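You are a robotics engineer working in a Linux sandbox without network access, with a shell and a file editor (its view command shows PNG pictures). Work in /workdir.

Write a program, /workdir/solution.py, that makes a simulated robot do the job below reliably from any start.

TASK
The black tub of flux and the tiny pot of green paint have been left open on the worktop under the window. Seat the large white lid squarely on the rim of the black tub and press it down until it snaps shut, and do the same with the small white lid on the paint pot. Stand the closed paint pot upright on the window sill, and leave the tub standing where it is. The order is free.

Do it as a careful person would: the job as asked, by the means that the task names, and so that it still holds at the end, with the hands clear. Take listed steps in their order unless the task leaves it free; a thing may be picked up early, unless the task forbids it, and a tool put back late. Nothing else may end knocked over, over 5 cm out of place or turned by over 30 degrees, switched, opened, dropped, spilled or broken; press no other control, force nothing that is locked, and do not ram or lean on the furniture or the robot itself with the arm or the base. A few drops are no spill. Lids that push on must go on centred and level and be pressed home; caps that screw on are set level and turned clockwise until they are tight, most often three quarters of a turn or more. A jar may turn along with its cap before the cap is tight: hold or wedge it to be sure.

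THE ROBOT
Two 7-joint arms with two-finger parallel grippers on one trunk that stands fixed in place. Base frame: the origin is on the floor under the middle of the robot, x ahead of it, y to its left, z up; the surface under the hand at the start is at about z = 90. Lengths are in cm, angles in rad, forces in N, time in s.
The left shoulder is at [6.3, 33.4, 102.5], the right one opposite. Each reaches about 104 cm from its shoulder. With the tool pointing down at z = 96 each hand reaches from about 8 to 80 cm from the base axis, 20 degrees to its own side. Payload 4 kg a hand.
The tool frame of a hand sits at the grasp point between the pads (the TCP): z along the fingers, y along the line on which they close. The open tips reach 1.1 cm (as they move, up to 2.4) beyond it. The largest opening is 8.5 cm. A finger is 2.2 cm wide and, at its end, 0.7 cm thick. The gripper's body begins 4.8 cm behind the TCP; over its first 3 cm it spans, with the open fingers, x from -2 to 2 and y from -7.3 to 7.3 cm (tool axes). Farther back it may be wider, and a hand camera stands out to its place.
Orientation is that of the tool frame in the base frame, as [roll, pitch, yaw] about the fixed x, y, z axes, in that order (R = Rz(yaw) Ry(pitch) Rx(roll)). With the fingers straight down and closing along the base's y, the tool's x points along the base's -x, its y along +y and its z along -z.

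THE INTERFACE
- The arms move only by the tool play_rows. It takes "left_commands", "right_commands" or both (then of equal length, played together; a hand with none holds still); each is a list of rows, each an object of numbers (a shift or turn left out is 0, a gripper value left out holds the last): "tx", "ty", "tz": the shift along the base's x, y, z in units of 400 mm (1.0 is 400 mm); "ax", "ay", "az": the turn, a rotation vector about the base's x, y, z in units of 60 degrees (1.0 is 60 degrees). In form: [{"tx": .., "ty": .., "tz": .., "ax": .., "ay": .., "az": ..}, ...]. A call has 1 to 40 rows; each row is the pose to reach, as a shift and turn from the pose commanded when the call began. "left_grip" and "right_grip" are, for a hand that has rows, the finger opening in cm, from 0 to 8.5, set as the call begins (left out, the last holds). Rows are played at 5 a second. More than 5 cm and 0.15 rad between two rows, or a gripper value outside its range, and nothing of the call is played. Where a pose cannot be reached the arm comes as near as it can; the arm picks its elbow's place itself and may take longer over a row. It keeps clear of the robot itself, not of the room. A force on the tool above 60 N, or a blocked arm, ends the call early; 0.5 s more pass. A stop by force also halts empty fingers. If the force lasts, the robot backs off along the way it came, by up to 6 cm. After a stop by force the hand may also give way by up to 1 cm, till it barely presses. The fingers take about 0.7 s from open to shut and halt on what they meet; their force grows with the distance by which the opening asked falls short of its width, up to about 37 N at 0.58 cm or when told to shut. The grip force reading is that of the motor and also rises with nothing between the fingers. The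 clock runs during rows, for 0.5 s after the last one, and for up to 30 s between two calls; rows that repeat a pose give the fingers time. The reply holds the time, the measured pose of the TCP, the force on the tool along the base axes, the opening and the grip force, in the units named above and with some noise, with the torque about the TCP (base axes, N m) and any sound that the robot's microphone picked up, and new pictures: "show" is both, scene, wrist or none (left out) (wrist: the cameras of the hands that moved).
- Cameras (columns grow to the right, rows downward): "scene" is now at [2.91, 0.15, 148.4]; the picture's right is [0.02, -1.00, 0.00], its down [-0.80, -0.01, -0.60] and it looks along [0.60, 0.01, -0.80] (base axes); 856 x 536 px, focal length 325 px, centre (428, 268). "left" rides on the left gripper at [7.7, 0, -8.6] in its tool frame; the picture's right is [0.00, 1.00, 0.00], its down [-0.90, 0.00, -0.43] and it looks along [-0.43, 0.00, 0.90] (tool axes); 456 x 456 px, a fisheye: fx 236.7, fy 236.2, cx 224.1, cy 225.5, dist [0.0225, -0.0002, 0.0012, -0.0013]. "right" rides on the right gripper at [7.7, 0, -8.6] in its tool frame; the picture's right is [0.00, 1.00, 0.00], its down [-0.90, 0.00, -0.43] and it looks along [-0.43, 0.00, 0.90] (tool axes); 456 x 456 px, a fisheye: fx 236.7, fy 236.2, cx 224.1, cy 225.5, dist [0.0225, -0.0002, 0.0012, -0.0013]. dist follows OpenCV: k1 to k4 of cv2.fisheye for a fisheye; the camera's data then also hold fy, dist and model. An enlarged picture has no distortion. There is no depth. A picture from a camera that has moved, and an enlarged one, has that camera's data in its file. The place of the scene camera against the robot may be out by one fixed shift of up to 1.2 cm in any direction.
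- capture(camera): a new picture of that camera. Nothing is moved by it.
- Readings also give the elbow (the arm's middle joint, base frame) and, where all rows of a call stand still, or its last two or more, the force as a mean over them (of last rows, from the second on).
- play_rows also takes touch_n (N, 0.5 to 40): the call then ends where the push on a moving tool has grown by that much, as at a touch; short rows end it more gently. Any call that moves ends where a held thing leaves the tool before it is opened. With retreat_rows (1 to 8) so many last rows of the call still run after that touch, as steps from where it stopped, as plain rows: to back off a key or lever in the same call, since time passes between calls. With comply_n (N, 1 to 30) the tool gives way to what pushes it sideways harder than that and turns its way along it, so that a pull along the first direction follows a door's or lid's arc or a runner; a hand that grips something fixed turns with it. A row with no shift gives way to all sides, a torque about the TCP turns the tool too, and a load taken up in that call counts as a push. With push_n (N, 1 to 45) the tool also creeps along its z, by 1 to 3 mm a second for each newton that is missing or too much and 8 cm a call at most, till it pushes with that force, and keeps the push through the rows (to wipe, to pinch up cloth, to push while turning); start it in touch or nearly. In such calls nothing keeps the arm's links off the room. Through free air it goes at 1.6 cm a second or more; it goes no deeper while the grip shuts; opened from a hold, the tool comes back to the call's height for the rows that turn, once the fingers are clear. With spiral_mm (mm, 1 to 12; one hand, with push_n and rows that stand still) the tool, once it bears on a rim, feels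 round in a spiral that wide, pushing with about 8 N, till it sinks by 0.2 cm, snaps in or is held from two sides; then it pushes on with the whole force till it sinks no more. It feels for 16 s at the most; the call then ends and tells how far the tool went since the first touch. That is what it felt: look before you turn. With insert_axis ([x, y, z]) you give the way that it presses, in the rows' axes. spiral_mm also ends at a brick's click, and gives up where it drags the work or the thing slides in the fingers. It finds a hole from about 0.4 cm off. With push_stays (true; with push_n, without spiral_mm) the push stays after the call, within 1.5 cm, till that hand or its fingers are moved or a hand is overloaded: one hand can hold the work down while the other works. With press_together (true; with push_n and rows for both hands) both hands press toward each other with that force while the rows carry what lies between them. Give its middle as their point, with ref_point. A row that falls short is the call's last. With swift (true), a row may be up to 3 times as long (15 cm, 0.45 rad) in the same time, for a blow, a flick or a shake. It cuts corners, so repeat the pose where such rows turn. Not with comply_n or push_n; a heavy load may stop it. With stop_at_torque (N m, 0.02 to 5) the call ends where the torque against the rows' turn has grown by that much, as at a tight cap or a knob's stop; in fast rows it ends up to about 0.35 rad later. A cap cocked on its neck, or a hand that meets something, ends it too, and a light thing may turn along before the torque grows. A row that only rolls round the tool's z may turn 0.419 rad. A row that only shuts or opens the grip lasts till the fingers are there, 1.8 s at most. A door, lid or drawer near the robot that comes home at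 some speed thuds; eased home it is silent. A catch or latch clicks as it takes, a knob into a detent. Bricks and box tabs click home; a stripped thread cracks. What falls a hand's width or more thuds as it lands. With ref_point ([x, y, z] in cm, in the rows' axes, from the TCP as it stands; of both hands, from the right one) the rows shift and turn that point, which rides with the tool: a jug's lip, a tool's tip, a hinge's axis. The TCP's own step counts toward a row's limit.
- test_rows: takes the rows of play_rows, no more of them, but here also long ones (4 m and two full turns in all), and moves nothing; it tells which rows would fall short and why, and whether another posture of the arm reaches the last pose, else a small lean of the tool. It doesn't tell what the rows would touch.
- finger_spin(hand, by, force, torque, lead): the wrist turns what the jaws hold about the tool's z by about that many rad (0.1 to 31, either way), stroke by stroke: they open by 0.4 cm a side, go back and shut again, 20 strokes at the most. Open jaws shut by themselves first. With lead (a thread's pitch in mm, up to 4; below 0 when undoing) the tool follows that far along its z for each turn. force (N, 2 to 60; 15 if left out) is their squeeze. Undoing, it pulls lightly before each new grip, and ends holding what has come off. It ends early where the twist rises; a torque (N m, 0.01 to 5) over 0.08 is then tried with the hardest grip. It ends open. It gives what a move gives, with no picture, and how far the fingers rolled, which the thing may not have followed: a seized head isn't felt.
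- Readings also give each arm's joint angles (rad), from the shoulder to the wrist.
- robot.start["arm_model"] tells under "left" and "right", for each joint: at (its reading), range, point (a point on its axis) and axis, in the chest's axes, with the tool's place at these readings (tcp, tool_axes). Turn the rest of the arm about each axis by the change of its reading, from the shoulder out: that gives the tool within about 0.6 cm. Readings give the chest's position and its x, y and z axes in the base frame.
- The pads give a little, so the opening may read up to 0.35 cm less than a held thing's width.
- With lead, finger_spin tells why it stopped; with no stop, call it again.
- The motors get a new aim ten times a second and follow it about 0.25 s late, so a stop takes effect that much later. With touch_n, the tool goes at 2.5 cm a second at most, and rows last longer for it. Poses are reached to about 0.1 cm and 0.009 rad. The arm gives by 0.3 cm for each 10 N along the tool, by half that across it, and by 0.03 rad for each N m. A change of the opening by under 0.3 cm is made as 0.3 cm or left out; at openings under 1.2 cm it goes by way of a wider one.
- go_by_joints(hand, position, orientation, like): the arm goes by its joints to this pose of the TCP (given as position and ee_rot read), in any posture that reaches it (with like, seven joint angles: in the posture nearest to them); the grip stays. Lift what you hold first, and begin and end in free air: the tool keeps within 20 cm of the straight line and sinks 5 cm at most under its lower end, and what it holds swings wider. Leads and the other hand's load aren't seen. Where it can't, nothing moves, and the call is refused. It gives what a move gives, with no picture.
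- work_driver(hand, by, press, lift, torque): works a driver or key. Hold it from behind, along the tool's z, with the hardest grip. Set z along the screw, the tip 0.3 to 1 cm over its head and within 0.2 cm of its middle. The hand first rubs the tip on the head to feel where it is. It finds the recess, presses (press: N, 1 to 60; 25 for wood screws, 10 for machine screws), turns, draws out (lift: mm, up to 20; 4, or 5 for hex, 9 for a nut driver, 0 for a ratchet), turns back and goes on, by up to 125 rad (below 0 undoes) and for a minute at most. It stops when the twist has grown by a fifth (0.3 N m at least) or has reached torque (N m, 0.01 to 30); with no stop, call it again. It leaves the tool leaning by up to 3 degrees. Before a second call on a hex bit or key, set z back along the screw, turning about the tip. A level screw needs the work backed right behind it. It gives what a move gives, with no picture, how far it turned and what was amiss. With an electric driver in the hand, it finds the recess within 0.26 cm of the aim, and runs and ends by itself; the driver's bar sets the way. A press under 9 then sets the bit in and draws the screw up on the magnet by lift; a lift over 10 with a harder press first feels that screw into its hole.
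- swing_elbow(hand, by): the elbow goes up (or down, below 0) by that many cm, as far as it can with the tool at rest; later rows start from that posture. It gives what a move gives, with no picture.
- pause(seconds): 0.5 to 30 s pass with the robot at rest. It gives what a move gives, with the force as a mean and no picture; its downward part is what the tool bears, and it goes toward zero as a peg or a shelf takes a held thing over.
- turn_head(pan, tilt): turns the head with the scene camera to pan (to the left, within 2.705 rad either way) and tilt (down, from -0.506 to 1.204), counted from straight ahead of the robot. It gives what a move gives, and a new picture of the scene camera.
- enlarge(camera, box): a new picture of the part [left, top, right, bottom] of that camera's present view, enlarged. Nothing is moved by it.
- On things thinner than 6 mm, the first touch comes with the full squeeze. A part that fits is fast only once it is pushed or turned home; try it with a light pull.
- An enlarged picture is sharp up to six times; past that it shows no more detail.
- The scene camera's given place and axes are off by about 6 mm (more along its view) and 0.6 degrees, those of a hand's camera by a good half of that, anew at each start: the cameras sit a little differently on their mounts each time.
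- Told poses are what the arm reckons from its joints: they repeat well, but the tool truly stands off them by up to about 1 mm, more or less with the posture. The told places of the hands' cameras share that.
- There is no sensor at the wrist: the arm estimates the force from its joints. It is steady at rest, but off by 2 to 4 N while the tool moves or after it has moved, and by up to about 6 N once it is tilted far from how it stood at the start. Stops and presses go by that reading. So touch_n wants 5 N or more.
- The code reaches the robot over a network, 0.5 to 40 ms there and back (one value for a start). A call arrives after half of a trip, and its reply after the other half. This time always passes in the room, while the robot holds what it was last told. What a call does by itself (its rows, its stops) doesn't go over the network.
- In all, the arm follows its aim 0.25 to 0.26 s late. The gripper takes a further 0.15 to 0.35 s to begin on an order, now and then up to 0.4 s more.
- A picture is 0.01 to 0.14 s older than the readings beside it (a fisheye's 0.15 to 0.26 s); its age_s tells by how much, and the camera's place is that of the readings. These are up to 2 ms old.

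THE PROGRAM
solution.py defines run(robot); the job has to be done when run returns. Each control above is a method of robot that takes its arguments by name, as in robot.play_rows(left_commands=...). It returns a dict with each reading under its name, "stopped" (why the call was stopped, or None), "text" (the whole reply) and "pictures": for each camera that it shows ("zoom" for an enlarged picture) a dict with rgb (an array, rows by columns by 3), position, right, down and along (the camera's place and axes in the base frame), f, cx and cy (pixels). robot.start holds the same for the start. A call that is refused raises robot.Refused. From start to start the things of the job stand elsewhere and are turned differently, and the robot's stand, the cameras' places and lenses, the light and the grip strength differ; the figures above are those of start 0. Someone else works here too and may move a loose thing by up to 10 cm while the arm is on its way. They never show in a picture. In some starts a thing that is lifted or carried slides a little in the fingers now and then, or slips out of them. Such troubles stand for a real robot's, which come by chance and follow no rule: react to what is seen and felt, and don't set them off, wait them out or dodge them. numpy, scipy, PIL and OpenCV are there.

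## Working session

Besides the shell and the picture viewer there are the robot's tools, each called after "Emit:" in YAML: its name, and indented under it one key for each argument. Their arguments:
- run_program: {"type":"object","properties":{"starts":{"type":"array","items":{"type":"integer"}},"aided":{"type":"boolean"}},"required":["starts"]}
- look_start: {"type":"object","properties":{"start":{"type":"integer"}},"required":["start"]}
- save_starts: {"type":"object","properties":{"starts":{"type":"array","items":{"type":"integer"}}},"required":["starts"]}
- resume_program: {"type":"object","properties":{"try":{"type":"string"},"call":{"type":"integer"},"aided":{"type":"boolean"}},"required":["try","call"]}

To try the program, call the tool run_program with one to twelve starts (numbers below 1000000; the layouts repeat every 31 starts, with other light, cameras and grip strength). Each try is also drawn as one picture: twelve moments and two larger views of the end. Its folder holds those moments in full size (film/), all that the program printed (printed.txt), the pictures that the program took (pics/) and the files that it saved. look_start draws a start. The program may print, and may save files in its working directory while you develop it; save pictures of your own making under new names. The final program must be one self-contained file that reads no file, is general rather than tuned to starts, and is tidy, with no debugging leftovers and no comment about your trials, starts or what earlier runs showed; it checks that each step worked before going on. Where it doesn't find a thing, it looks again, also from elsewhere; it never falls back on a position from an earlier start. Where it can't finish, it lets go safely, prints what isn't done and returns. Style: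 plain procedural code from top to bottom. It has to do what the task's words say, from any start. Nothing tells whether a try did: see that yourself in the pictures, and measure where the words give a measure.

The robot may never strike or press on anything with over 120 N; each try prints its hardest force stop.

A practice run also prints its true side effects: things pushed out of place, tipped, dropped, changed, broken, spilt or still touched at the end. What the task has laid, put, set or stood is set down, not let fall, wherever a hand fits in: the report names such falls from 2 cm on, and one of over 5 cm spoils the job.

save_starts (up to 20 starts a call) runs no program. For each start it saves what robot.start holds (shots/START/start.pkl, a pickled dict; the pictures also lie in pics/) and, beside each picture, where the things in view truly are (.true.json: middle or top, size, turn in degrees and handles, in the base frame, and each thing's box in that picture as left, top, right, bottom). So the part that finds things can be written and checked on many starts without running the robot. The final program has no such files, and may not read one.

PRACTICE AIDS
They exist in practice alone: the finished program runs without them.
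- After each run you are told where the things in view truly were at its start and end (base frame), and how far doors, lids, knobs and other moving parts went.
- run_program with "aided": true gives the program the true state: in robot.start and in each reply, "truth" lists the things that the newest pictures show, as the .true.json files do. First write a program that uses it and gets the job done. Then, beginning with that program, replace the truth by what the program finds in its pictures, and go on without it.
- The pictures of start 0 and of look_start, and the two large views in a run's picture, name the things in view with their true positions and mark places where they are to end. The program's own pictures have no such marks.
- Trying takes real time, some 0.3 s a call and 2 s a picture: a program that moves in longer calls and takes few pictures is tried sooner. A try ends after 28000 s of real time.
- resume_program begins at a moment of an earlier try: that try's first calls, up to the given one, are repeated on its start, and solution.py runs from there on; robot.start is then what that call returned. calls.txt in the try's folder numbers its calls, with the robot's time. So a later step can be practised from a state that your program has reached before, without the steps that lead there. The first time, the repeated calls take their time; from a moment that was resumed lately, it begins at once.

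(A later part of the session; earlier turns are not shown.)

```bash
cd /workdir; ls; ls dev runs; wc -l dev/p*.py; cat dev/p1_head.py dev/p2_motion.py
```

```text
dev
pics
runs
shots
solution.py
start0
dev:
base.py
exp.py
mont.py
old
p1_head.py
p2_motion.py
p3_aided.py
p3_vision.py
p4_task.py
showlog.py
t2.py
t3.py
t4.py
t5.py
t6.py
t7.py
v_test1.py
vt.py

runs:
002_start1
004_start0
005_start0
006_start26
007_start26
008_start26
009_start0
009_start1
009_start17
009_start8
010_start17
011_start8
012_start8
013_start0
014_start0
015_start0
016_start0
016_start1
016_start17
016_start8
017_start0
017_start17
017_start21
017_start26
017_start8
017_start9
018_start0
018_start11
018_start12
018_start17
018_start2
018_start3
018_start4
018_start5
   58 dev/p1_head.py
  242 dev/p2_motion.py
  101 dev/p3_aided.py
  311 dev/p3_vision.py
  346 dev/p4_task.py
 1058 total
"""Close the flux tub and the paint pot, and stand the pot on the window sill.

The head camera finds the things roughly and the right hand's camera measures their round
tops. The small lid and the pot are carried in the right hand's jaws. The large lid is wider
than the jaws open, so it is carried between the flat sides of both shut hands.

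Lengths are in cm, angles in degrees and forces in N. A pose is [x, y, z, yaw, swing_x, swing_y]:
fingers down with the camera toward yaw, then the tips swung out toward (x, y).
"""
import cv2
import numpy as np
from scipy.optimize import least_squares
from scipy.spatial.transform import Rotation

# The room and the things
WORKTOP_Z = 90.0
SILL_Z = 99.6
SILL_DEPTH = 12.8
RADIUS = {"tub": 5.15, "pot": 2.55, "large lid": 5.6, "small lid": 2.8}
HEIGHT = {"tub": 11.2, "pot": 5.2, "large lid": 1.2, "small lid": 1.2}
LID_OF = {"tub": "large lid", "pot": "small lid"}
JAR_OF = {lid: jar for jar, lid in LID_OF.items()}
SEATED_RISE = 0.4  # of a seated lid's top above the rim
SNAPPED_RISE = 0.3

# How the things look
EDGE_RADIUS = {"tub": 4.97, "pot": 2.43, "large lid": 5.52, "small lid": 2.75}  # flux, paint, lids' tops
BRIGHT = np.float32([0.33, 0.33, 0.33])
YELLOW = np.float32([0.25, 0.25, -0.5])
GREEN = np.float32([-1.0, 2.0, -1.0])
TONE = {"tub": YELLOW, "pot": GREEN, "large lid": BRIGHT, "small lid": BRIGHT}
FAINT_EDGE = 0.005

# The robot
SIDE = {"left": 1, "right": -1}
SHOULDER = {"left": np.array([6.3, 33.4, 102.5]), "right": np.array([6.3, -33.4, 102.5])}
PARKED = {"left": np.array([46.0, 52.0, 114.0]), "right": np.array([46.0, -44.0, 114.0])}
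WRIST_TO_TCP = 31.0
WRIST_REACH = (29.0, 70.0)
CAMERA_IN_TOOL = np.array([7.7, 0.0, -8.6])
CAMERA_AXES = {"right": [0.0, 1.0, 0.0], "down": [-0.903, 0.0, -0.43], "along": [-0.43, 0.0, 0.903]}
FINGER_HALF_WIDTH = 1.1

# The ways of working
WIDE = 8.0  # the opening for looking and for going round the small lid
GRIP = 2 * RADIUS["small lid"] - 0.7
SPLAY = 6.0  # turns the two hands apart, so that their wrists stay clear of each other
SQUEEZE = 15.0
SQUEEZE_CREEP = 0.15  # the splayed hands squeeze the large lid forward by this much
PRESS_FORCES = (10, 13, 16, 19, 22, 25, 28, 32, 36, 40, 45)
TRIES = 10

UP = np.array([0.0, 0.0, 1.0])
state = {}


class Trouble(Exception):
    """A step that did not work out."""
# ---------------------------------------------------------------- poses and moves

def heading(angle):
    return np.array([np.cos(np.radians(angle)), np.sin(np.radians(angle)), 0.0])


def apart(a, b):
    return float(np.hypot(a[0] - b[0], a[1] - b[1]))


def rotation(pose):
    swing = Rotation.from_rotvec([pose[5], -pose[4], 0.0], degrees=True)
    return swing * Rotation.from_euler("xz", [180.0, pose[3]], degrees=True)


def leaning(azimuth, tilt, roll=0.0):
    """The angles of a hand whose tips lean toward azimuth, camera on top when roll is 0."""
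    return np.r_[azimuth + roll, tilt * heading(azimuth)[:2]]


def pose_with(tool_point, place, angles):
    """The pose that brings a point of the tool frame to a place."""
    pose = np.r_[0.0, 0.0, 0.0, angles]
    pose[:3] = place - rotation(pose).apply(tool_point)
    return pose


def shifted(pose, shift):
    return np.r_[pose[:3] + shift, pose[3:]]


def tip_reach(opening):
    """How far the finger tips stand beyond the TCP at this opening."""
    return np.sqrt(5.75 ** 2 - (opening / 2 - 0.55) ** 2) - 3.3


def remember(reply):
    """Keep a reply's readings: both hands' poses, and the snaps heard so far."""
    state["reply"] = reply
    state["snaps"] += sum("snap" in line for line in reply["text"].splitlines() if line.startswith("heard"))
    for hand in SIDE:
        turn = Rotation.from_euler("xyz", reply[hand + "_ee_rot"])
        along = turn.apply(UP)
        lean = np.hypot(along[0], along[1])
        swing = along[:2] / max(lean, 1e-9) * np.degrees(np.arctan2(lean, -along[2]))
        upright = Rotation.from_rotvec([-swing[1], swing[0], 0.0], degrees=True) * turn
        camera_side = upright.apply([1.0, 0.0, 0.0])
        yaw = np.degrees(np.arctan2(camera_side[1], camera_side[0]))
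        yaw += 360.0 * round((state["yaw"][hand] - yaw) / 360.0)
        state["yaw"][hand] = yaw
        state[hand] = np.r_[reply[hand + "_position"], yaw, swing]
    return reply


def opening_of(hand):
    return state["reply"][hand + "_gripper_width"]


def force_on(hand):
    return np.array(state["reply"][hand + "_contact_force"])


def row(shift, turn=(0.0, 0.0, 0.0)):
    values = [v / 40.0 for v in shift] + [v / 60.0 for v in turn]
    return dict(zip(("tx", "ty", "tz", "ax", "ay", "az"), map(float, values)))


def ask(control, **arguments):
    try:
        return getattr(state["robot"], control)(**arguments)
    except state["robot"].Refused as refusal:
        raise Trouble(f"{control} was refused: {refusal}") from None


def play(rows, **options):
    commands = {hand + "_commands": its_rows for hand, its_rows in rows.items()}
    return remember(ask("play_rows", **commands, **options))


def move(goals, step=4.0, rest=0, **options):
    """Take the hands straight to their poses. True if nothing stopped them."""
    starts = {hand: state[hand].copy() for hand in goals}
    count = 1
    for hand, goal in goals.items():
        way = goal - starts[hand]
        turn = abs(way[3]) + np.linalg.norm(way[4:])
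        count = max(count, int(np.ceil(max(np.linalg.norm(way[:3]) / step, turn / 7.5))))
    for shares in np.array_split(np.arange(1, count + 1) / count, int(np.ceil(count / 22))):
        rows = {}
        for hand, goal in goals.items():
            poses = [starts[hand] + share * (goal - starts[hand]) for share in shares]
            back = rotation(state[hand]).inv()
            rows[hand] = [row(pose[:3] - state[hand][:3], (rotation(pose) * back).as_rotvec(degrees=True))
                          for pose in poses + poses[-1:] * rest]
        if play(rows, **options)["stopped"]:
            return False
    return True


def slide(shifts, step=2.0, rest=0, **options):
    """Shift the hands from where they are told to be, whatever load they bear."""
    count = max(1, int(np.ceil(max(np.linalg.norm(shift) for shift in shifts.values()) / step)))
    count = min(count, 40 - rest)
    shares = [(i + 1) / count for i in range(count)] + [1.0] * rest
    rows = {hand: [row(share * np.asarray(shift)) for share in shares] for hand, shift in shifts.items()}
    return not play(rows, **options)["stopped"]


def set_grip(hand, opening):
    if abs(opening_of(hand) - opening) > 0.3:
        play({hand: [row(np.zeros(3))]}, **{hand + "_grip": float(opening)})


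def is_at(hand, pose, within=0.6):
    turned = np.degrees((rotation(pose) * rotation(state[hand]).inv()).magnitude())
    return np.linalg.norm(state[hand][:3] - pose[:3]) < within and turned < 3.0


# ---------------------------------------------------------------- reach and room

def hand_balls(opening):
    """Balls [x, y, z, radius] in the tool frame that cover the hand, its camera and the wrist."""
    tip = tip_reach(opening)
    balls = [[0, 0, -8, 3.9], [0, 0, -12, 4.4], [0, 0, -18, 5], [0, 0, -25, 5], [0, 0, -31, 6],
             [7.7, 0, -10, 2.7], [6, 0, -16, 3.5], [-4.8, 0, -9.5, 2.4]]
    for side in (-1, 1):
        balls += [[0, side * 5.3, -7, 2.0], [0, side * (opening / 2 + 2.2), tip - 4.8, 1.7],
                  [0, side * (opening / 2 + 0.5), tip - 2.7, 1.2], [0, side * (opening / 2 + 0.3), tip - 1.1, 1.1]]
    return np.array(balls, float)


def room(pose, opening, ignore=(), load=None):
    """The least gap between the hand (with the ball round its load) and the things about it."""
    balls = hand_balls(opening)
    if load is not None:
        balls = np.vstack([balls, load])
    x, y, z = (pose[:3] + rotation(pose).apply(balls[:, :3])).T
    gaps = [np.where(balls[:, 2] < -5, z - WORKTOP_Z, np.inf),
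            np.hypot(np.maximum(state["sill"] - x, 0), np.maximum(z - SILL_Z, 0)),
            state["sill"] + SILL_DEPTH - x]
    for name, top in state["tops"].items():
        if name not in ignore:
            beside = np.maximum(np.hypot(x - top[0], y - top[1]) - RADIUS[name], 0)
            gaps.append(np.hypot(beside, np.maximum(z - top[2], 0)))
    return float((np.min(gaps, axis=0) - balls[:, 3]).min())


def shoulder_to_wrist(hand, pose):
    return pose[:3] - rotation(pose).apply(UP) * WRIST_TO_TCP - SHOULDER[hand]


def strain(hand, pose):
    """By how much the wrist lies outside the range in which the arm moves it well."""
    arm = shoulder_to_wrist(hand, pose)
    length = np.linalg.norm(arm)
    twist = abs(pose[3] - np.degrees(np.arctan2(arm[1], arm[0])))
    return max(length - WRIST_REACH[1], WRIST_REACH[0] - length, 14.0 - arm[0], (twist - 160.0) / 10, 0.0)


def bearing(hand, place):
    """The direction from the shoulder to a place."""
    return float(np.degrees(np.arctan2(place[1] - SHOULDER[hand][1], place[0] - SHOULDER[hand][0])))


def awkwardness(hand, poses, opening, ignore=()):
    """Zero for poses that are in reach with room to spare; 100 or more for ones that won't do."""
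    tightest = min(room(pose, opening, ignore) for pose in poses)
    return 100 * max(strain(hand, pose) for pose in poses) + 12 * max(2.5 - tightest, 0) + 100 * (tightest < 0.3)


def best_lean(hand, place, tilts, cost_of):
    """The azimuth and tilt for work at a place: little tilt, and along the arm if there is room."""
    natural = bearing(hand, place)
    choices = [(cost_of(leaning(natural + off, tilt)) + 0.15 * abs(off) + tilt - tilts[0], natural + off, tilt)
               for off in range(-90, 91, 15) for tilt in tilts]
    return min(choices)


def raised(hand, pose, lift):
    """The pose lifted, and drawn toward the shoulder if that takes it out of reach."""
    pose = shifted(pose, lift * UP)
    arm = shoulder_to_wrist(hand, pose)
    spare = np.sqrt(max((WRIST_REACH[1] + 1.5) ** 2 - arm[2] ** 2, 0)) / max(np.hypot(arm[0], arm[1]), 1e-6)
    return shifted(pose, min(spare - 1, 0) * np.r_[arm[:2], 0])


def clear_way(hand, goal, load, ignore):
    """The corners of a way to a pose: over things for an empty hand, low and round them with a load."""
    start, opening = state[hand], opening_of(hand)
    wanted = min(2.0, *(room(end, opening, ignore, load) - 0.2 for end in (start, goal)))
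    floor = max(start[2], goal[2]) if load is None else min(start[2], goal[2])
    aside = np.cross(UP, goal[:3] - start[:3]) / max(apart(start, goal), 1e-6)
    for lift in range(0, 31, 3):
        first, last = (raised(hand, end, floor + lift - end[2]) for end in (start, goal))
        for detour in (0, -6, 6, -12, 12):
            middle = shifted((first + last) / 2, detour * aside)
            if detour and (load is None or strain(hand, middle) > 0):
                continue
            corners = [start, first, middle, last, goal] if detour else [start, first, last, goal]
            poses = [pose for a, b in zip(corners, corners[1:]) for pose in np.linspace(a, b, 25)]
            if all(room(pose, opening, ignore, load) >= wanted for pose in poses):
                return corners[1:]
    raise Trouble(f"there is no clear way for the {hand} hand")


def travel(hand, goal, load=None, ignore=()):
    """Take a hand to a pose and bring it to rest there."""
    *corners, _ = clear_way(hand, goal, load, ignore)
    step = 4.0 if load is None else 2.5
    for corner in corners:
        if not is_at(hand, corner) and np.abs(corner - goal).max() > 0.5 and not move({hand: corner}, step):
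            raise Trouble(f"the {hand} hand was stopped: {state['reply']['stopped']}")
    for _ in range(2):
        if not move({hand: goal}, step, rest=2):
            raise Trouble(f"the {hand} hand was stopped: {state['reply']['stopped']}")
        if is_at(hand, goal):
            return
    raise Trouble(f"the {hand} hand did not get to where it was sent")


def parked_pose(hand):
    """High at the hand's own side, out of the head camera's view."""
    return np.r_[PARKED[hand], leaning(0.0, 15.0)]


def unfold(hand):
    """Bring a raised, empty hand to its parked pose, in the posture that reaches the whole worktop."""
    goal = parked_pose(hand)
    arm = shoulder_to_wrist(hand, goal)
    inward = float(-SIDE[hand] * np.arctan2(arm[1], arm[0]))
    reply = ask("go_by_joints", hand=hand, position=goal[:3].tolist(),
                orientation=rotation(goal).as_euler("xyz").tolist(),
                like=[inward, 0.5, 0.0, 1.3, 0.0, 1.4, -inward])
    state["yaw"][hand] = goal[3]
    remember(reply)


def park(hand):
    if not is_at(hand, parked_pose(hand)):
        travel(hand, parked_pose(hand))
        if state["reply"][hand + "_joint angles"][1] < 0:
            unfold(hand)
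```

```bash
cd /workdir; cat dev/p3_vision.py
```

```text
# ---------------------------------------------------------------- reading pictures

def project(pic, points):
    """The columns and rows at which points of the base frame show in a picture."""
    rays = np.asarray(points, float) - pic["position"]
    x, y, z = rays @ pic["right"], rays @ pic["down"], rays @ pic["along"]
    if pic.get("model") == "fisheye":
        off_axis = np.hypot(x, y) + 1e-9
        angle = np.arctan2(off_axis, z)
        scale = angle * (1 + sum(k * angle ** (2 * i + 2) for i, k in enumerate(pic["dist"]))) / off_axis
    else:
        scale = 1 / np.maximum(z, 1e-3)
    return pic["cx"] + pic["f"] * x * scale, pic["cy"] + pic.get("fy", pic["f"]) * y * scale


def shades(pic, points):
    """The logarithms of red, green and blue at a grid of points."""
    columns, rows = (values.astype(np.float32) for values in project(pic, points))
    rgb = blurred(pic["rgb"].astype(np.float32), 0.6)
    return np.log(cv2.remap(rgb, columns, rows, cv2.INTER_LINEAR, borderMode=cv2.BORDER_REPLICATE) + 10.0)


def blurred(values, by):
    return cv2.GaussianBlur(values, (0, 0), by)


def level_grid(centre, span_x, span_y, cell):
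    x, y = np.mgrid[-span_x:span_x:cell, -span_y:span_y:cell]
    return np.dstack([x, y, np.zeros_like(x)]) + centre


def ring_scores(values, radius):
    """For each cell, the share of a circle of this many cells about it that sharp edges run along."""
    gx, gy = np.gradient(blurred(values, 0.7) - blurred(values, 2.0))
    xx, yy, xy = (blurred(product, 0.8) for product in (gx * gx, gy * gy, gx * gy))
    strength = xx + yy + FAINT_EDGE ** 2
    size = int(radius) + 3
    x, y = np.mgrid[-size:size + 1, -size:size + 1]
    ring = np.exp(-0.5 * ((np.hypot(x, y) - radius) / 0.7) ** 2)
    ring, twice = ring / ring.sum(), 2 * np.arctan2(y, x)
    return (cv2.filter2D((xx - yy) / strength, -1, ring * np.cos(twice))
            + cv2.filter2D(2 * xy / strength, -1, ring * np.sin(twice)))


def likeness(pic, name, grid, cell):
    """For each cell, from 0 to 1, how well the colours there suit the thing's top."""
    colours = shades(pic, grid)
    grey = np.median(colours, axis=(0, 1))
    yellow, green = (blurred((colours - grey) @ tone, 0.35 * RADIUS[name] / cell) for tone in (YELLOW, GREEN))
    if name == "tub":  # glare can bleach the flux, but not the black wall under it
        toward = (pic["position"] - grid) * (1 - UP)
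        wall = grid - 7.0 * UP + 4.5 * toward / (np.linalg.norm(toward, axis=-1, keepdims=True) + 1e-9)
        suits = np.maximum(yellow / 0.2, blurred((grey - shades(pic, wall)) @ BRIGHT, 1.0 / cell) / 0.7)
    elif name == "pot":
        suits = (green - 1.5 * np.abs(yellow) - 0.03) / 0.07
    else:
        suits = (0.14 - np.maximum(green, yellow)) / 0.05
    return np.clip(suits, 0, 1)


def spot(pic, name, centre, span_x, span_y, cell, taken=()):
    """The score and place of the best match for a top, on a level patch of a wide picture."""
    margin = RADIUS[name] + 1
    grid = level_grid(centre, span_x + margin, span_y + margin, cell)
    scores = ring_scores(shades(pic, grid) @ BRIGHT, RADIUS[name] / cell) * likeness(pic, name, grid, cell)
    scores[(np.abs(grid - centre)[..., :2] > [span_x, span_y]).any(axis=-1)] = 0
    if centre[2] < SILL_Z + HEIGHT["pot"]:
        scores[grid[..., 0] > state["sill"] + 3] = 0
    for top in taken:
        behind = pic["position"] + (top - pic["position"]) * (centre - pic["position"])[2] / (top - pic["position"])[2]
        scores[np.linalg.norm(grid - behind, axis=-1) < 2.5] = 0
    at = np.unravel_index(scores.argmax(), scores.shape)
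    return float(scores[at]), grid[at]


def match_edge(pic, name, near, span):
    """The score and place of the best circle of this top's edge, about a place in an enlarged picture."""
    cell = 0.05
    grid = level_grid(near, span + RADIUS[name] + 0.4, span + RADIUS[name] + 0.4, cell)
    scores = ring_scores(shades(pic, grid) @ TONE[name], EDGE_RADIUS[name] / cell)
    scores[np.linalg.norm(grid - near, axis=-1) > span] = 0
    at = np.unravel_index(scores.argmax(), scores.shape)
    return float(scores[at]), grid[at]


def fit_circle(pic, name, top):
    """The exact centre and radius of the level edge that was matched at this place."""
    outward = np.array([heading(angle) for angle in range(0, 360, 2)])
    offsets = np.arange(-0.4, 0.4, 0.01)
    circle = np.r_[top[:2], EDGE_RADIUS[name]]
    for window in (0.15, 0.08, 0.08):
        points = np.r_[circle[:2], top[2]] + (circle[2] + offsets)[None, :, None] * outward[:, None]
        tone = shades(pic, points) @ TONE[name]
        sharp, soft = (cv2.GaussianBlur(tone, (0, 0), sigmaX=blur, sigmaY=1.0) for blur in (2.0, 10.0))
        fall = np.gradient(soft - sharp, axis=1)
        edge = (np.abs(fall) if name in JAR_OF else np.maximum(fall, 0)) * np.exp(-0.5 * (offsets / window) ** 2)
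        found = points[np.arange(len(outward)), edge.argmax(axis=1), :2]
        weight = np.minimum(edge.max(axis=1) / (np.percentile(edge.max(axis=1), 80) + 1e-9), 1.0)

        def misses(guess):
            off_circle = np.linalg.norm(found - guess[:2], axis=1) - guess[2]
            return np.r_[weight * off_circle, np.full(4, guess[2] - EDGE_RADIUS[name])]

        circle = least_squares(misses, circle, loss="cauchy", f_scale=0.03).x
    return np.r_[circle[:2], top[2]], circle[2]


def sill_edge(pic, centre, span_x, span_y):
    """The x at which the bright band of the sill begins, or None if there is none about this place."""
    cell = 0.2
    grid = level_grid(centre + [SILL_DEPTH / 2, 0, 0], span_x + SILL_DEPTH / 2 + 1, span_y, cell)
    x = grid[:, 0, 0]
    profile = np.median(shades(pic, grid) @ BRIGHT, axis=1)

    def at(offset):
        return np.interp(x + offset, x, profile)

    back = np.min([at(SILL_DEPTH + slack) for slack in (-0.6, 0.0, 0.6, 1.2)], axis=0)
    band = np.min([at(offset) for offset in (0.5, 3.0, 6.0, 9.0)], axis=0)
    scores = np.where(np.abs(x - centre[0]) <= span_x, np.minimum(band - at(-0.5), 0.8 * (band - back) + 0.2), 0)
    return float(x[scores.argmax()]) if scores.max() > 0.12 else None


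def sill_clutter(pic, middle, span):
    """The y of each strip across the sill on which something shows."""
    grid = level_grid(np.array([state["sill"] + 5.5, middle, SILL_Z]), 4.0, span, 0.2)
    colours = shades(pic, grid)
    contrast = np.abs(blurred(colours, 1.0) - blurred(colours, 6.0)).max(axis=(0, 2))
    return grid[0, contrast > 0.12, 1]


# ---------------------------------------------------------------- looking

def on_true_mount(pic, pose, mount):
    """The right hand's picture, with its camera put right for how it sits on its mount."""
    turn = rotation(pose)
    swing = turn * Rotation.from_rotvec(mount[3:], degrees=True) * turn.inv()
    axes = {axis: swing.apply(pic[axis]) for axis in CAMERA_AXES}
    return dict(pic, position=pic["position"] + turn.apply(mount[:3]), **axes)


def close_up(near, radius):
    """An enlarged picture of a level disc, from where the right hand is."""
    turn = rotation(state["right"])
    camera = dict(state["robot"].start["pictures"]["right"], position=state["right"][:3] + turn.apply(CAMERA_IN_TOOL),
                  **{axis: turn.apply(way) for axis, way in CAMERA_AXES.items()})
    pixels = np.array(project(camera, [near + radius * heading(angle) for angle in range(0, 360, 15)]))
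    size = camera["rgb"].shape[0]
    half = min(np.ptp(pixels, axis=1).max(), size) / 2
    middle = np.clip((pixels.min(axis=1) + pixels.max(axis=1)) / 2, half, size - half)
    box = [int(value) for value in np.r_[middle - half, middle + half]]
    return ask("enlarge", camera="right", box=box)["pictures"]["zoom"]


def measure(name, near, span=1.5, least=0.55, held=False):
    """The middle of a top that lies near this place, or None if less than that share of its edge shows.

    The height of a held top is told from its size; any other keeps the height of the place.
    """
    pic = on_true_mount(close_up(near, RADIUS[name] + span + 0.3), state["right"], state["mount"])
    rises = (0.0, -0.5, 0.5, -1.0, -1.5) if held else (0.0,)
    score, top = max((match_edge(pic, name, near + rise * UP, span) for rise in rises), key=lambda match: match[0])
    if score < least:
        return None
    top, radius = fit_circle(pic, name, top)
    return pic["position"] + (top - pic["position"]) * EDGE_RADIUS[name] / radius if held else top


def view_from_above(place):
    """A wide picture of a place, taken with the fingers higher than anything on the worktop."""
    target = CAMERA_IN_TOOL + max(WORKTOP_Z + 25.5 - place[2], 19.0) * np.array(CAMERA_AXES["along"])

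    def cost_of(angles):
        return awkwardness("right", [pose_with(target, place, angles)], WIDE)

    cost, azimuth, tilt = best_lean("right", place, range(25, 66, 5), cost_of)
    if cost >= 100 + 40:
        return None
    set_grip("right", WIDE)
    travel("right", pose_with(target, place, leaning(azimuth, tilt)))
    return on_true_mount(ask("capture", camera="right")["pictures"]["right"], state["right"], state["mount"])


def view_from_head(tilt=0.78):
    for hand in SIDE:
        park(hand)
    return remember(ask("turn_head", pan=0.0, tilt=tilt))["pictures"]["scene"]


def levels_of(name):
    """The heights at which a thing's top can be over the worktop."""
    alone = [WORKTOP_Z + HEIGHT[name]]
    return alone + [WORKTOP_Z + HEIGHT[JAR_OF[name]] + SEATED_RISE] if name in JAR_OF else alone


def spot_on_worktop(pic, name, taken=()):
    """Where a thing seems to be in a picture of the head camera, or None."""
    score, top = spot(pic, name, np.array([60.0, -5.0, levels_of(name)[0]]), 34.0, 55.0, 0.2, taken)
    return top if score > 0.35 else None


def survey():
    """Find the sill and what lies on it, and note roughly where the four things are."""
    for tilt in (0.78, 0.6, 0.95):
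        pic = view_from_head(tilt)
        state["sill"] = sill_edge(pic, np.array([82.0, -5.0, SILL_Z]), 16.0, 22.0) or np.inf
        if state["sill"] < np.inf:
            break
    else:
        raise Trouble("the window sill was not found")
    state["clutter"] = sill_clutter(pic, -10.0, 45.0)
    for name in RADIUS:
        top = spot_on_worktop(pic, name, list(state["tops"].values()))
        if top is not None:
            state["tops"][name] = top


def look_for(name, near):
    """Measure a thing from straight above, if it shows anywhere about this place."""
    for _ in range(3):
        pic = view_from_above(near)
        if pic is None:
            return None
        levels = [near[2]] + [level for level in levels_of(name) if abs(level - near[2]) > 1.5]
        score, top = max((spot(pic, name, np.r_[near[:2], level], 15.0, 15.0, 0.1) for level in levels),
                         key=lambda match: match[0])
        if score < 0.45:
            return None
        if np.linalg.norm(top - near) < 2.5:
            return measure(name, top, span=1.0)
        near = top
    return None


def places_to_look(name):
    """Where the thing was last seen, then where the head sees it, then all over the worktop."""
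    if name in state["tops"]:
        yield state["tops"][name]
    top = spot_on_worktop(view_from_head(), name)
    if top is not None:
        yield top
    for y in (-40.0, -18.0, 4.0, 26.0):
        for x in (42.0, state["sill"] - 14.0):
            yield np.array([x, y, levels_of(name)[0]])


def find(name):
    for near in places_to_look(name):
        top = look_for(name, near)
        if top is not None:
            state["tops"][name] = top
            return top
    raise Trouble(f"the {name} was not found")


def calibrate():
    """Work out how the right camera sits on its mount, from several views of the small lid."""
    top = find("small lid")
    natural = bearing("right", top)
    views = []
    for turn, tilt, height in ((0, 25, 24), (70, 8, 24), (-90, 8, 24), (0, 42, 24), (0, 25, 15)):
        pose = pose_with(CAMERA_IN_TOOL, top + height * UP, leaning(natural + turn, tilt))
        if awkwardness("right", [pose], WIDE) < 10:
            travel("right", pose)
            pic = close_up(top, RADIUS["small lid"] + 1.8)
            score, seen = match_edge(pic, "small lid", top, 1.5)
            if score < 0.55:
                raise Trouble("the small lid is no longer where it was")
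            views.append((pic, state["right"], fit_circle(pic, "small lid", seen)[0]))

    def misses(guess):
        """How far the mount is from its place and each view from the lid, in likely errors."""
        parts = [guess[:3] / 0.35, guess[3:6] / 0.25]
        for pic, pose, seen in views:
            expected = project(on_true_mount(pic, pose, guess[:6]), np.r_[guess[6:], top[2]])
            pixel = np.linalg.norm(seen - pic["position"]) / pic["f"]
            parts.append(np.subtract(project(pic, seen), expected) * pixel / 0.035)
        return np.concatenate(parts)

    fit = least_squares(misses, np.r_[np.zeros(6), top[:2]])
    if len(views) < 3 or np.abs(fit.fun).max() > 4:
        raise Trouble("the views of the small lid do not agree")
    state["mount"] = fit.x[:6]
    return True


def free_spot_on_sill():
    """A place on the sill that is clear of other things, in easy reach and not behind the tub."""
    def gap(y):
        return np.abs(state["clutter"] - y).min(initial=50.0)

    def cost(y):
        place = np.array([state["sill"] + 5.0, y])
        return (3 * max(11 - gap(y), 0) + 4 * max(19 - apart(place, state["tops"]["tub"]), 0)
                + 0.6 * apart(place, SHOULDER["right"]) + 0.3 * apart(place, state["tops"]["pot"]))

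    choices = np.arange(-42.0, 20.0)
    for _ in range(4):
        y = min(choices, key=lambda y: cost(y) + 100 * (gap(y) < 7))
        choices = choices[np.abs(choices - y) > 1.5]
        front = np.array([state["sill"], y, SILL_Z])
        pic = view_from_above(front)
        edge = None if pic is None else sill_edge(pic, front, 4.0, 6.0)
        if edge is not None:
            state["sill"] = edge
            state["clutter"] = np.r_[state["clutter"][np.abs(state["clutter"] - y) > 12], sill_clutter(pic, y, 12.0)]
            if gap(y) >= 6.5:
                return np.array([edge + 5.2, y])
    raise Trouble("no free place was found on the sill")
```

```bash
cd /workdir; cat dev/p4_task.py; cat dev/p3_aided.py
```

```text
# ---------------------------------------------------------------- in the right hand's jaws

GRIP_SMALL = 2 * RADIUS["small lid"] - 0.7


def lowest_corner(opening):
    """The middle of the finger tips' lower edge, for a hand that leans camera on top."""
    return np.array([-FINGER_HALF_WIDTH, 0.0, tip_reach(opening)])


def lid_hold(top, angles):
    """The pose in which the pads hold the small lid by its skirt and reach no lower than that."""
    corner = top - 0.7 * heading(angles[0]) - (HEIGHT["small lid"] - 0.15) * UP
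    return pose_with(lowest_corner(2 * RADIUS["small lid"]), corner, angles)


def pot_hold(top, angles):
    """The pose in which the pads hold the closed pot round its lid."""
    return np.r_[top - 1.2 * UP, angles]


def plan_holds(hold_at, ends, tilts):
    """The hand's angles at each end (top, things to ignore) of a carry that keeps its load level."""
    def best(top, ignore, tilt):
        def cost_of(angles):
            hold = hold_at(top, angles)
            return awkwardness("right", [hold, shifted(hold, 3 * UP)], WIDE, ignore)
        return best_lean("right", top, [tilt], cost_of)

    plans = [[best(top, ignore, tilt) for top, ignore in ends] for tilt in tilts]
    plan = min(plans, key=lambda ends: sum(end[0] for end in ends) + ends[0][2])
    if max(end[0] for end in plan) >= 100:
        raise Trouble("there is no room for the right hand")
    return [leaning(azimuth, tilt) for _, azimuth, tilt in plan]


def is_holding():
    return abs(opening_of("right") - 2 * RADIUS["small lid"]) < 0.4


def take(hold_at, angles, names):
    """Grip the small lid, alone or on its pot. Gives the place of its top in the tool frame."""
    top = state["tops"]["small lid"]
    set_grip("right", WIDE)
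    travel("right", shifted(hold_at(top, angles), 3.5 * UP), ignore=names)
    seen = measure("small lid", top)
    if seen is None or apart(seen, top) > 0.6:
        raise Trouble("the small lid is no longer where it was")
    if not move({"right": hold_at(seen, angles)}, step=0.5, touch_n=8):
        slide({"right": 4 * UP})
        raise Trouble("the fingers met something beside the small lid")
    set_grip("right", GRIP_SMALL)
    if not is_holding():
        let_go()
        raise Trouble("the fingers did not close on the small lid")
    return rotation(state["right"]).inv().apply(seen - state["right"][:3])


def held_top(in_hand):
    """Where the top of the held small lid is now, for it may have slid in the fingers."""
    expected = state["right"][:3] + rotation(state["right"]).apply(in_hand)
    seen = measure("small lid", expected, held=True) if is_holding() else None
    if seen is None:
        raise Trouble("the small lid is not in the fingers as it was taken")
    return seen


def lower_until_touch(gap):
    """Lower what is held by up to a little more than this gap. True if it came to rest on something."""
    return not slide({"right": -(gap + 1.2) * UP}, step=0.25, touch_n=6) and is_holding()


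def let_go():
    """Open the fingers and draw the hand up and back."""
    set_grip("right", WIDE)
    slide({"right": 2.5 * UP - 2.5 * rotation(state["right"]).apply(UP)})


def put_back(hold, load, names, in_hand):
    """After a trouble, set what is still held down where it was taken, or note where it fell."""
    if is_holding():
        travel("right", shifted(hold, 2.5 * UP), load, names)
        lower_until_touch(2.5)
    below = state["right"][:3] + rotation(state["right"]).apply(in_hand)
    for name in names:
        state["tops"][name] = np.r_[below[:2], state["tops"][name][2]]
    let_go()


def put_on_small_lid():
    lid, pot = state["tops"]["small lid"], state["tops"]["pot"]
    both = ("small lid", "pot")
    own = both if lies_on("pot") else both[:1]
    taking, putting = plan_holds(lid_hold, [(lid, own), (pot + SEATED_RISE * UP, both)], range(15, 41, 5))
    in_hand = take(lid_hold, taking, own)
    hold, load = state["right"].copy(), np.r_[in_hand, RADIUS["small lid"]]
    try:
        slide({"right": 2.5 * UP}, step=1.0)
        travel("right", pose_with(in_hand, pot - 6.0 * heading(putting[0]) + 3.0 * UP, putting), load, own)
        seen = measure("pot", pot)
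        if seen is None or apart(seen, pot) > 1.5:
            raise Trouble("the pot is no longer where it was")
        state["tops"]["pot"] = seen
        seat = seen + SEATED_RISE * UP
        slide({"right": seat + 2.0 * UP - held_top(in_hand)}, rest=2)
        for _ in range(3):
            top = held_top(in_hand)
            if apart(top, seat) < 0.06:
                break
            slide({"right": (seat - top) * (1 - UP)}, rest=2)
        if not lower_until_touch(top[2] - seat[2]):
            raise Trouble("the small lid did not come to rest on the pot")
    except Trouble:
        put_back(hold, load, both[:1], in_hand)
        raise
    state["tops"]["small lid"] = seat
    let_go()


def stand_pot_on_sill():
    both = ("small lid", "pot")
    tall = HEIGHT["pot"] + SNAPPED_RISE
    spot = np.r_[free_spot_on_sill(), SILL_Z + tall]
    top = find("small lid")
    state["tops"]["pot"] = top - SNAPPED_RISE * UP
    taking, putting = plan_holds(pot_hold, [(top, both), (spot, both)], range(25, 61, 5))
    in_hand = take(pot_hold, taking, both)
    hold = state["right"].copy()
    load = np.r_[in_hand - rotation(hold).inv().apply(tall / 2 * UP), 3.5]
    try:
        slide({"right": 2.5 * UP}, step=1.0)
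        before = np.r_[state["sill"] - 6.0, spot[1], spot[2] + 2.5]
        travel("right", pose_with(in_hand, before, putting), load, both)
        slide({"right": spot + 2.5 * UP - held_top(in_hand)}, rest=2)
        if not lower_until_touch(held_top(in_hand)[2] - spot[2]):
            raise Trouble("the pot did not come to rest on the sill")
    except Trouble:
        put_back(hold, load, both, in_hand)
        raise
    state["tops"].update({"small lid": spot, "pot": spot - SNAPPED_RISE * UP})
    let_go()


# ---------------------------------------------------------------- between both hands

SPLAY = 6.0
SQUEEZE = 15.0


def pinch_pose(hand, top, azimuth, tilt, gap):
    """The pose in which the flat side of a shut hand stands this far off the large lid's skirt."""
    own = azimuth - SIDE[hand] * SPLAY
    corner = np.array([-FINGER_HALF_WIDTH, SIDE[hand] * -0.7, tip_reach(0.0)])
    place = (top + (RADIUS["large lid"] + gap) * heading(own + SIDE[hand] * 90)
             - max(0.7 * np.cos(np.radians(tilt)) - 0.4, 0) * heading(own) - (HEIGHT["large lid"] - 0.18) * UP)
    return pose_with(corner, place, leaning(own, tilt, SIDE[hand] * 90))


def plan_pinch(lid, seat):
    """The cost, azimuth and tilt of the best two-handed hold for both ends of the carry."""
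    both = ("large lid", "tub")
    choices = []
    for azimuth in range(-50, 51, 10):
        for tilt in range(20, 51, 5):
            cost = 0.4 * abs(azimuth) + tilt - 20
            for hand in SIDE:
                taking = [pinch_pose(hand, top, azimuth, tilt, 1.2) for top in (lid, np.r_[lid[:2], seat[2] + 4])]
                cost += awkwardness(hand, taking, 0.0, both if lies_on("tub") else both[:1])
                cost += awkwardness(hand, [pinch_pose(hand, seat + 4 * UP, azimuth, tilt, 0.0)], 0.0, both)
            choices.append((cost, azimuth, tilt))
    return min(choices)


def between_hands():
    return (state["left"][:3] + state["right"][:3]) / 2


def spread(across, by, rest=0):
    slide({hand: SIDE[hand] * by * across for hand in SIDE}, step=0.5, rest=rest)


def squeeze(across, width):
    """Close in until both hands press on the large lid. False if it is not between them."""
    for _ in range(12):
        play_in_width = (state["left"][:3] - state["right"][:3]) @ across - width
        missing = SQUEEZE - (force_on("left") - force_on("right")) @ across / 2
        if missing < 3.0 or play_in_width < -0.7:
            break
        spread(across, -min(0.02 * missing, 0.2), rest=2)
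    return missing < 3.0 and abs(play_in_width) < 0.7


def put_on_large_lid():
    lid, tub = state["tops"]["large lid"], state["tops"]["tub"]
    seat = tub + SEATED_RISE * UP
    cost, azimuth, tilt = plan_pinch(lid, seat)
    if cost >= 100:
        raise Trouble("there is no room for both hands at the large lid")
    across = heading(azimuth + 90)

    def poses(gap, lift=0.0):
        return {hand: pinch_pose(hand, lid + lift * UP, azimuth, tilt, gap) for hand in SIDE}

    for hand in ("right", "left"):
        set_grip(hand, 0.0)
        travel(hand, poses(1.2, 5.0)[hand])
    peek("hover")
    seen = measure("large lid", lid, least=0.2)
    if seen is None or apart(seen, lid) > 0.6:
        raise Trouble("the large lid is no longer where it was")
    if not move(poses(1.2), step=0.5, touch_n=8):
        move(poses(1.2, 5.0))
        raise Trouble("the fingers met something beside the large lid")
    move(poses(0.0), step=0.4, rest=2)
    width = (poses(0.0)["left"] - poses(0.0)["right"])[:3] @ across
    in_hands = lid - (poses(0.0)["left"] + poses(0.0)["right"])[:3] / 2

    def bring(top, step=2.0):
        legs = int(np.ceil(np.linalg.norm(top - in_hands - between_hands()) / 14.0))
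        for left in range(max(legs, 1), 0, -1):
            shift = (top - in_hands - between_hands()) / left
            if not (slide({hand: shift for hand in SIDE}, step, rest=2) and squeeze(across, width)):
                raise Trouble("the large lid is no longer between the hands")
            peek("leg")

    try:
        if not squeeze(across, width):
            raise Trouble("the hands did not close on the large lid")
        off = lid - in_hands - between_hands()
        in_hands += off - across * (off @ across)
        peek("pinched")
        bring(lid + 1.5 * UP, step=0.5)
        bring(np.r_[lid[:2], seat[2] + 4.0])
        bring(seat + 4.0 * UP)
        seen = measure("tub", tub, least=0.2)
        if seen is None or apart(seen, tub) > 0.6:
            bring(np.r_[lid[:2], seat[2] + 4.0])
            bring(lid + 1.5 * UP)
            bring(lid, step=0.25)
            raise Trouble("the tub is no longer where it was")
        bring(seat + 1.4 * UP, step=1.0)
        bring(seat + 1.4 * UP)
        bring(seat - 0.1 * UP, step=0.25)
    finally:
        top = between_hands() + in_hands
        state["tops"]["large lid"] = resting_top("large lid", top)
        spread(across, 2.0)
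        slide({hand: 4.0 * UP - 3.0 * heading(azimuth) for hand in SIDE})
        park("left")


# ---------------------------------------------------------------- pressing a lid home

def press_home(jar):
    """Feel whether the lid is seated, and if so press its middle harder and harder until it snaps."""
    lid = LID_OF[jar]
    top = state["tops"][lid]
    edge = lowest_corner(0.0)

    def plan_for(hand):
        def cost_of(angles):
            poses = [pose_with(edge, top + lift * UP, angles) for lift in (0, 2.5)]
            return awkwardness(hand, poses, 0.0, (jar, lid))
        return best_lean(hand, top, range(5, 51, 5), cost_of) + (hand,)

    _, azimuth, tilt, hand = min(plan_for(hand) for hand in (SIDE if jar == "tub" else ["right"]))
    if hand == "left":
        park("right")
    set_grip(hand, 0.0)
    travel(hand, pose_with(edge, top + 2.5 * UP, leaning(azimuth, tilt)))
    touched = not slide({hand: -3.5 * UP}, step=0.3, touch_n=6)
    height = (state[hand][:3] + rotation(state[hand]).apply(edge))[2]
    print("touched", lid, "at", round(height, 2), hand, round(azimuth), tilt, force_on(hand))
    snaps, force = state["snaps"], 0
    if touched and abs(height - state["tops"][jar][2] - SEATED_RISE) < 0.25:
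        for force in (10, 13, 16, 19, 22, 25, 28, 32, 36, 40, 45):
            stopped = play({hand: [row(np.zeros(3))] * 6}, push_n=force, insert_axis=[0, 0, -1])["stopped"]
            if stopped or state["snaps"] > snaps:
                break
    elif touched:
        state["tops"][lid] = np.r_[top[:2], height]
    print("pressed", lid, force, force_on(hand), state["snaps"] > snaps)
    slide({hand: (3.0 + force / 10) * UP}, step=0.6)
    park("left")


# ---------------------------------------------------------------- the job

def lies_on(jar):
    return apart(state["tops"][LID_OF[jar]], state["tops"][jar]) < RADIUS[jar]


def recover(trouble):
    print("Trying again:", trouble)
    for hand in SIDE:
        if not is_at(hand, parked_pose(hand)):
            slide({hand: 3.0 * UP - 2.0 * rotation(state[hand]).apply(UP)})
    park("left")


def close(jar):
    lid, snaps = LID_OF[jar], state["snaps"]
    for _ in range(TRIES):
        try:
            find(lid)
            if not lies_on(jar):
                find(jar)
            elif apart(state["tops"][lid], state["tops"][jar]) < 0.6:
                press_home(jar)
            if state["snaps"] > snaps:
                return True
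            put_on_large_lid() if jar == "tub" else put_on_small_lid()
        except Trouble as trouble:
            recover(trouble)
    return False


def put_pot_away():
    for _ in range(TRIES):
        try:
            stand_pot_on_sill()
            if find("small lid")[2] > SILL_Z:
                return True
        except Trouble as trouble:
            recover(trouble)
    return False


def run(robot):
    state.clear()
    state.update(robot=robot, snaps=0, yaw={"left": 0.0, "right": 0.0}, tops={}, mount=np.zeros(6))
    remember(robot.start)
    try:
        for hand in SIDE:
            unfold(hand)
        survey()
        find("tub")
        calibrate()
        print("pot closed", close("pot"))
        print("pot away", put_pot_away())
        print("tub closed", close("tub"))
        park("right")
    except Trouble as trouble:
        print("Not done:", trouble)
# aided stand-ins that also collect pictures
import pickle
TRUE={'tub':'flux tub','pot':'paint tester pot','large lid':'flux tub lid','small lid':'paint tester pot lid'}
LOG=[]; TT={}
def upd(r):
    for t in r.get('truth') or []:
        o=TT.get(t['name'])
        if o and 'centre' in t and t['name'] not in (TRUE['large lid'],TRUE['small lid']) and np.linalg.norm(np.subtract(o['centre'],t['centre']))>0.25 and t.get('foot_top_z',[99])[0]<90.1: print('   TRUTH MOVED',t['name'],o['centre'],t['centre'],t['tilt'],'t',state['reply']['t'])
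        TT[t['name']]=t
def true_top(name):
    upd(state['reply']); t=TT[TRUE[name]]
    return np.array(t['centre'])+HEIGHT[name]/2*UP
def log(kind,name,pic,**kw):
    LOG.append(dict(kind=kind,name=name,pic=pic,truth=dict(TT),left=state['left'].copy(),right=state['right'].copy(),**kw))
def project(pic, points):
    d = np.asarray(points, float) - pic["position"]
    x, y, z = d @ pic["right"], d @ pic["down"], d @ pic["along"]
    if pic.get("model") == "fisheye":
        r = np.hypot(x, y) + 1e-9
        a = np.arctan2(r, z)
        scale = a * (1 + sum(k * a ** (2 * i + 2) for i, k in enumerate(pic["dist"]))) / r
    else:
        scale = 1 / np.maximum(z, 1e-3)
    return pic["cx"] + pic["f"] * x * scale, pic["cy"] + pic.get("fy", pic["f"]) * y * scale
def camera_now(hand):
    R=rotation(state[hand]); pic=dict(state['robot'].start['pictures'][hand])
    pic.update(position=state[hand][:3]+R.apply(CAMERA_IN_TOOL),right=R.apply([0,1,0]),down=R.apply([-0.903,0,-0.43]),along=R.apply(CAMERA_VIEW))
    return pic
def measure(name,near,held=False,least=0.5,kind='zoom'):
    cam=camera_now('right')
    ring=near+(RADIUS[name]+1.8)*np.array([heading(a) for a in range(0,360,15)])
    u,v=project(cam,ring)
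    half=max(np.ptp(u),np.ptp(v))/2; cu,cv=(u.min()+u.max())/2,(v.min()+v.max())/2
    box=[int(np.clip(c,0,456)) for c in (cu-half,cv-half,cu+half,cv+half)]
    r=state['robot'].enlarge(camera='right',box=box); upd(r)
    t=np.array(TT[TRUE[name]]['centre'])+HEIGHT[name]/2*UP
    log('held' if held else 'part' if least<0.5 else kind,name,r['pictures']['zoom'],near=near)
    if np.linalg.norm(t-near)>0.2 or TT[TRUE[name]]['tilt']: print('measure',name,'held' if held else '',t,'tilt',TT[TRUE[name]]['tilt'],'near',np.round(near,2),'t',state['reply']['t'])
    return t if np.linalg.norm(t-near)<2 else None
def view_pose(top,angles,distance):
    return pose_with(CAMERA_IN_TOOL+distance*CAMERA_VIEW,top,angles)
def go_look(top,distance):
    cost,az,tilt=best_lean('right',top,range(25,66,5),lambda a:awkwardness('right',[view_pose(top,a,distance)],WIDE))
    if cost>50: print('view cost',cost,az,tilt,top)
    if opening_of('right')<WIDE-0.3: set_grip('right',WIDE)
    travel('right',view_pose(top,leaning(az,tilt),distance))
    r=state['robot'].capture(camera='right'); upd(r)
    return r['pictures']['right']
def resting_top(name,top):
    jar=[j for j in LID_OF if LID_OF[j]==name][0]
    j=state['tops'][jar]
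    return np.r_[top[:2],j[2]+SEATED_RISE if apart(top,j)<RADIUS[jar] else WORKTOP_Z+HEIGHT[name]]
def find(name):
    top=state['tops'][name]
    for _ in range(3):
        pic=go_look(top,max(115.5-top[2],19))
        log('wide',name,pic,near=top)
        top2=true_top(name)
        if np.linalg.norm(top-top2)<1: break
        print('ELSEWHERE',name,np.round(top,1),top2,'tilt',TT[TRUE[name]]['tilt']); top=top2
    if TT[TRUE[name]]['tilt']>30: 
        measure(name,top2); raise Trouble('tipped '+name)
    state['tops'][name]=measure(name,top2)
    return state['tops'][name]
def survey():
    upd(state['robot'].start)
    r=remember(state['robot'].turn_head(pan=0.0,tilt=0.78)); upd(r)
    log('scene',None,r['pictures']['scene'])
    state['sill']=TT['garden window sill']['top'][0]-6
    for n in TRUE: state['tops'][n]=true_top(n)
def calibrate():
    top=find('small lid'); nat=bearing('right',top)
    for az,tilt,d in ((nat+70,8,24),(nat-90,8,24),(nat,42,24),(nat,25,15)):
        top=true_top('small lid')
        pose=pose_with(CAMERA_IN_TOOL,top+d*UP,leaning(az,tilt))
        if room(pose,WIDE)<2: print('skip view'); continue
        travel('right',pose)
        measure('small lid',top,kind='calib')
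def free_spot_on_sill():
    s=TT['garden window sill']['top']; tub=state['tops']['tub']
    ys=[y for y in np.arange(s[1]-22,s[1]+8,2) if np.hypot(y-tub[1],s[0]-1.5-tub[0])>18]
    spot=np.array([s[0]-1.5,ys[0] if ys else s[1]+8])
    log('sill',None,go_look(np.r_[s[0]-6,spot[1],SILL_Z],24.0))
    return spot
def peek(kind):
    t=TT['flux tub lid']
    if kind!='hover': print(kind,'t',state['reply']['t'],'lid',t['centre'],t['tilt'],'rel',np.round(t['centre']-between_hands(),2),'sep %.2f'%np.linalg.norm(state['left'][:3]-state['right'][:3]),force_on('left'),force_on('right'))
_play=play
def play(rows,**o):
    r=_play(rows,**o); upd(r)
    known=('t:','left_','right_','chest','head','left joints','right joints')
    ex=[l for l in r['text'].split('\n') if not l.startswith(known) and 'changed by as much as was asked' not in l]
    if ex: print('  t',r['t'],[e[:150] for e in ex],np.round(state['right'],1),r['right_joint angles'])
    return r
_bl=plan_pinch
def plan_pinch(*a):
    p=_bl(*a); print('pinch plan',p); return p
_run=run
def run(robot):
    try: _run(robot)
    finally: pickle.dump(LOG,open('log.pkl','wb'))
```

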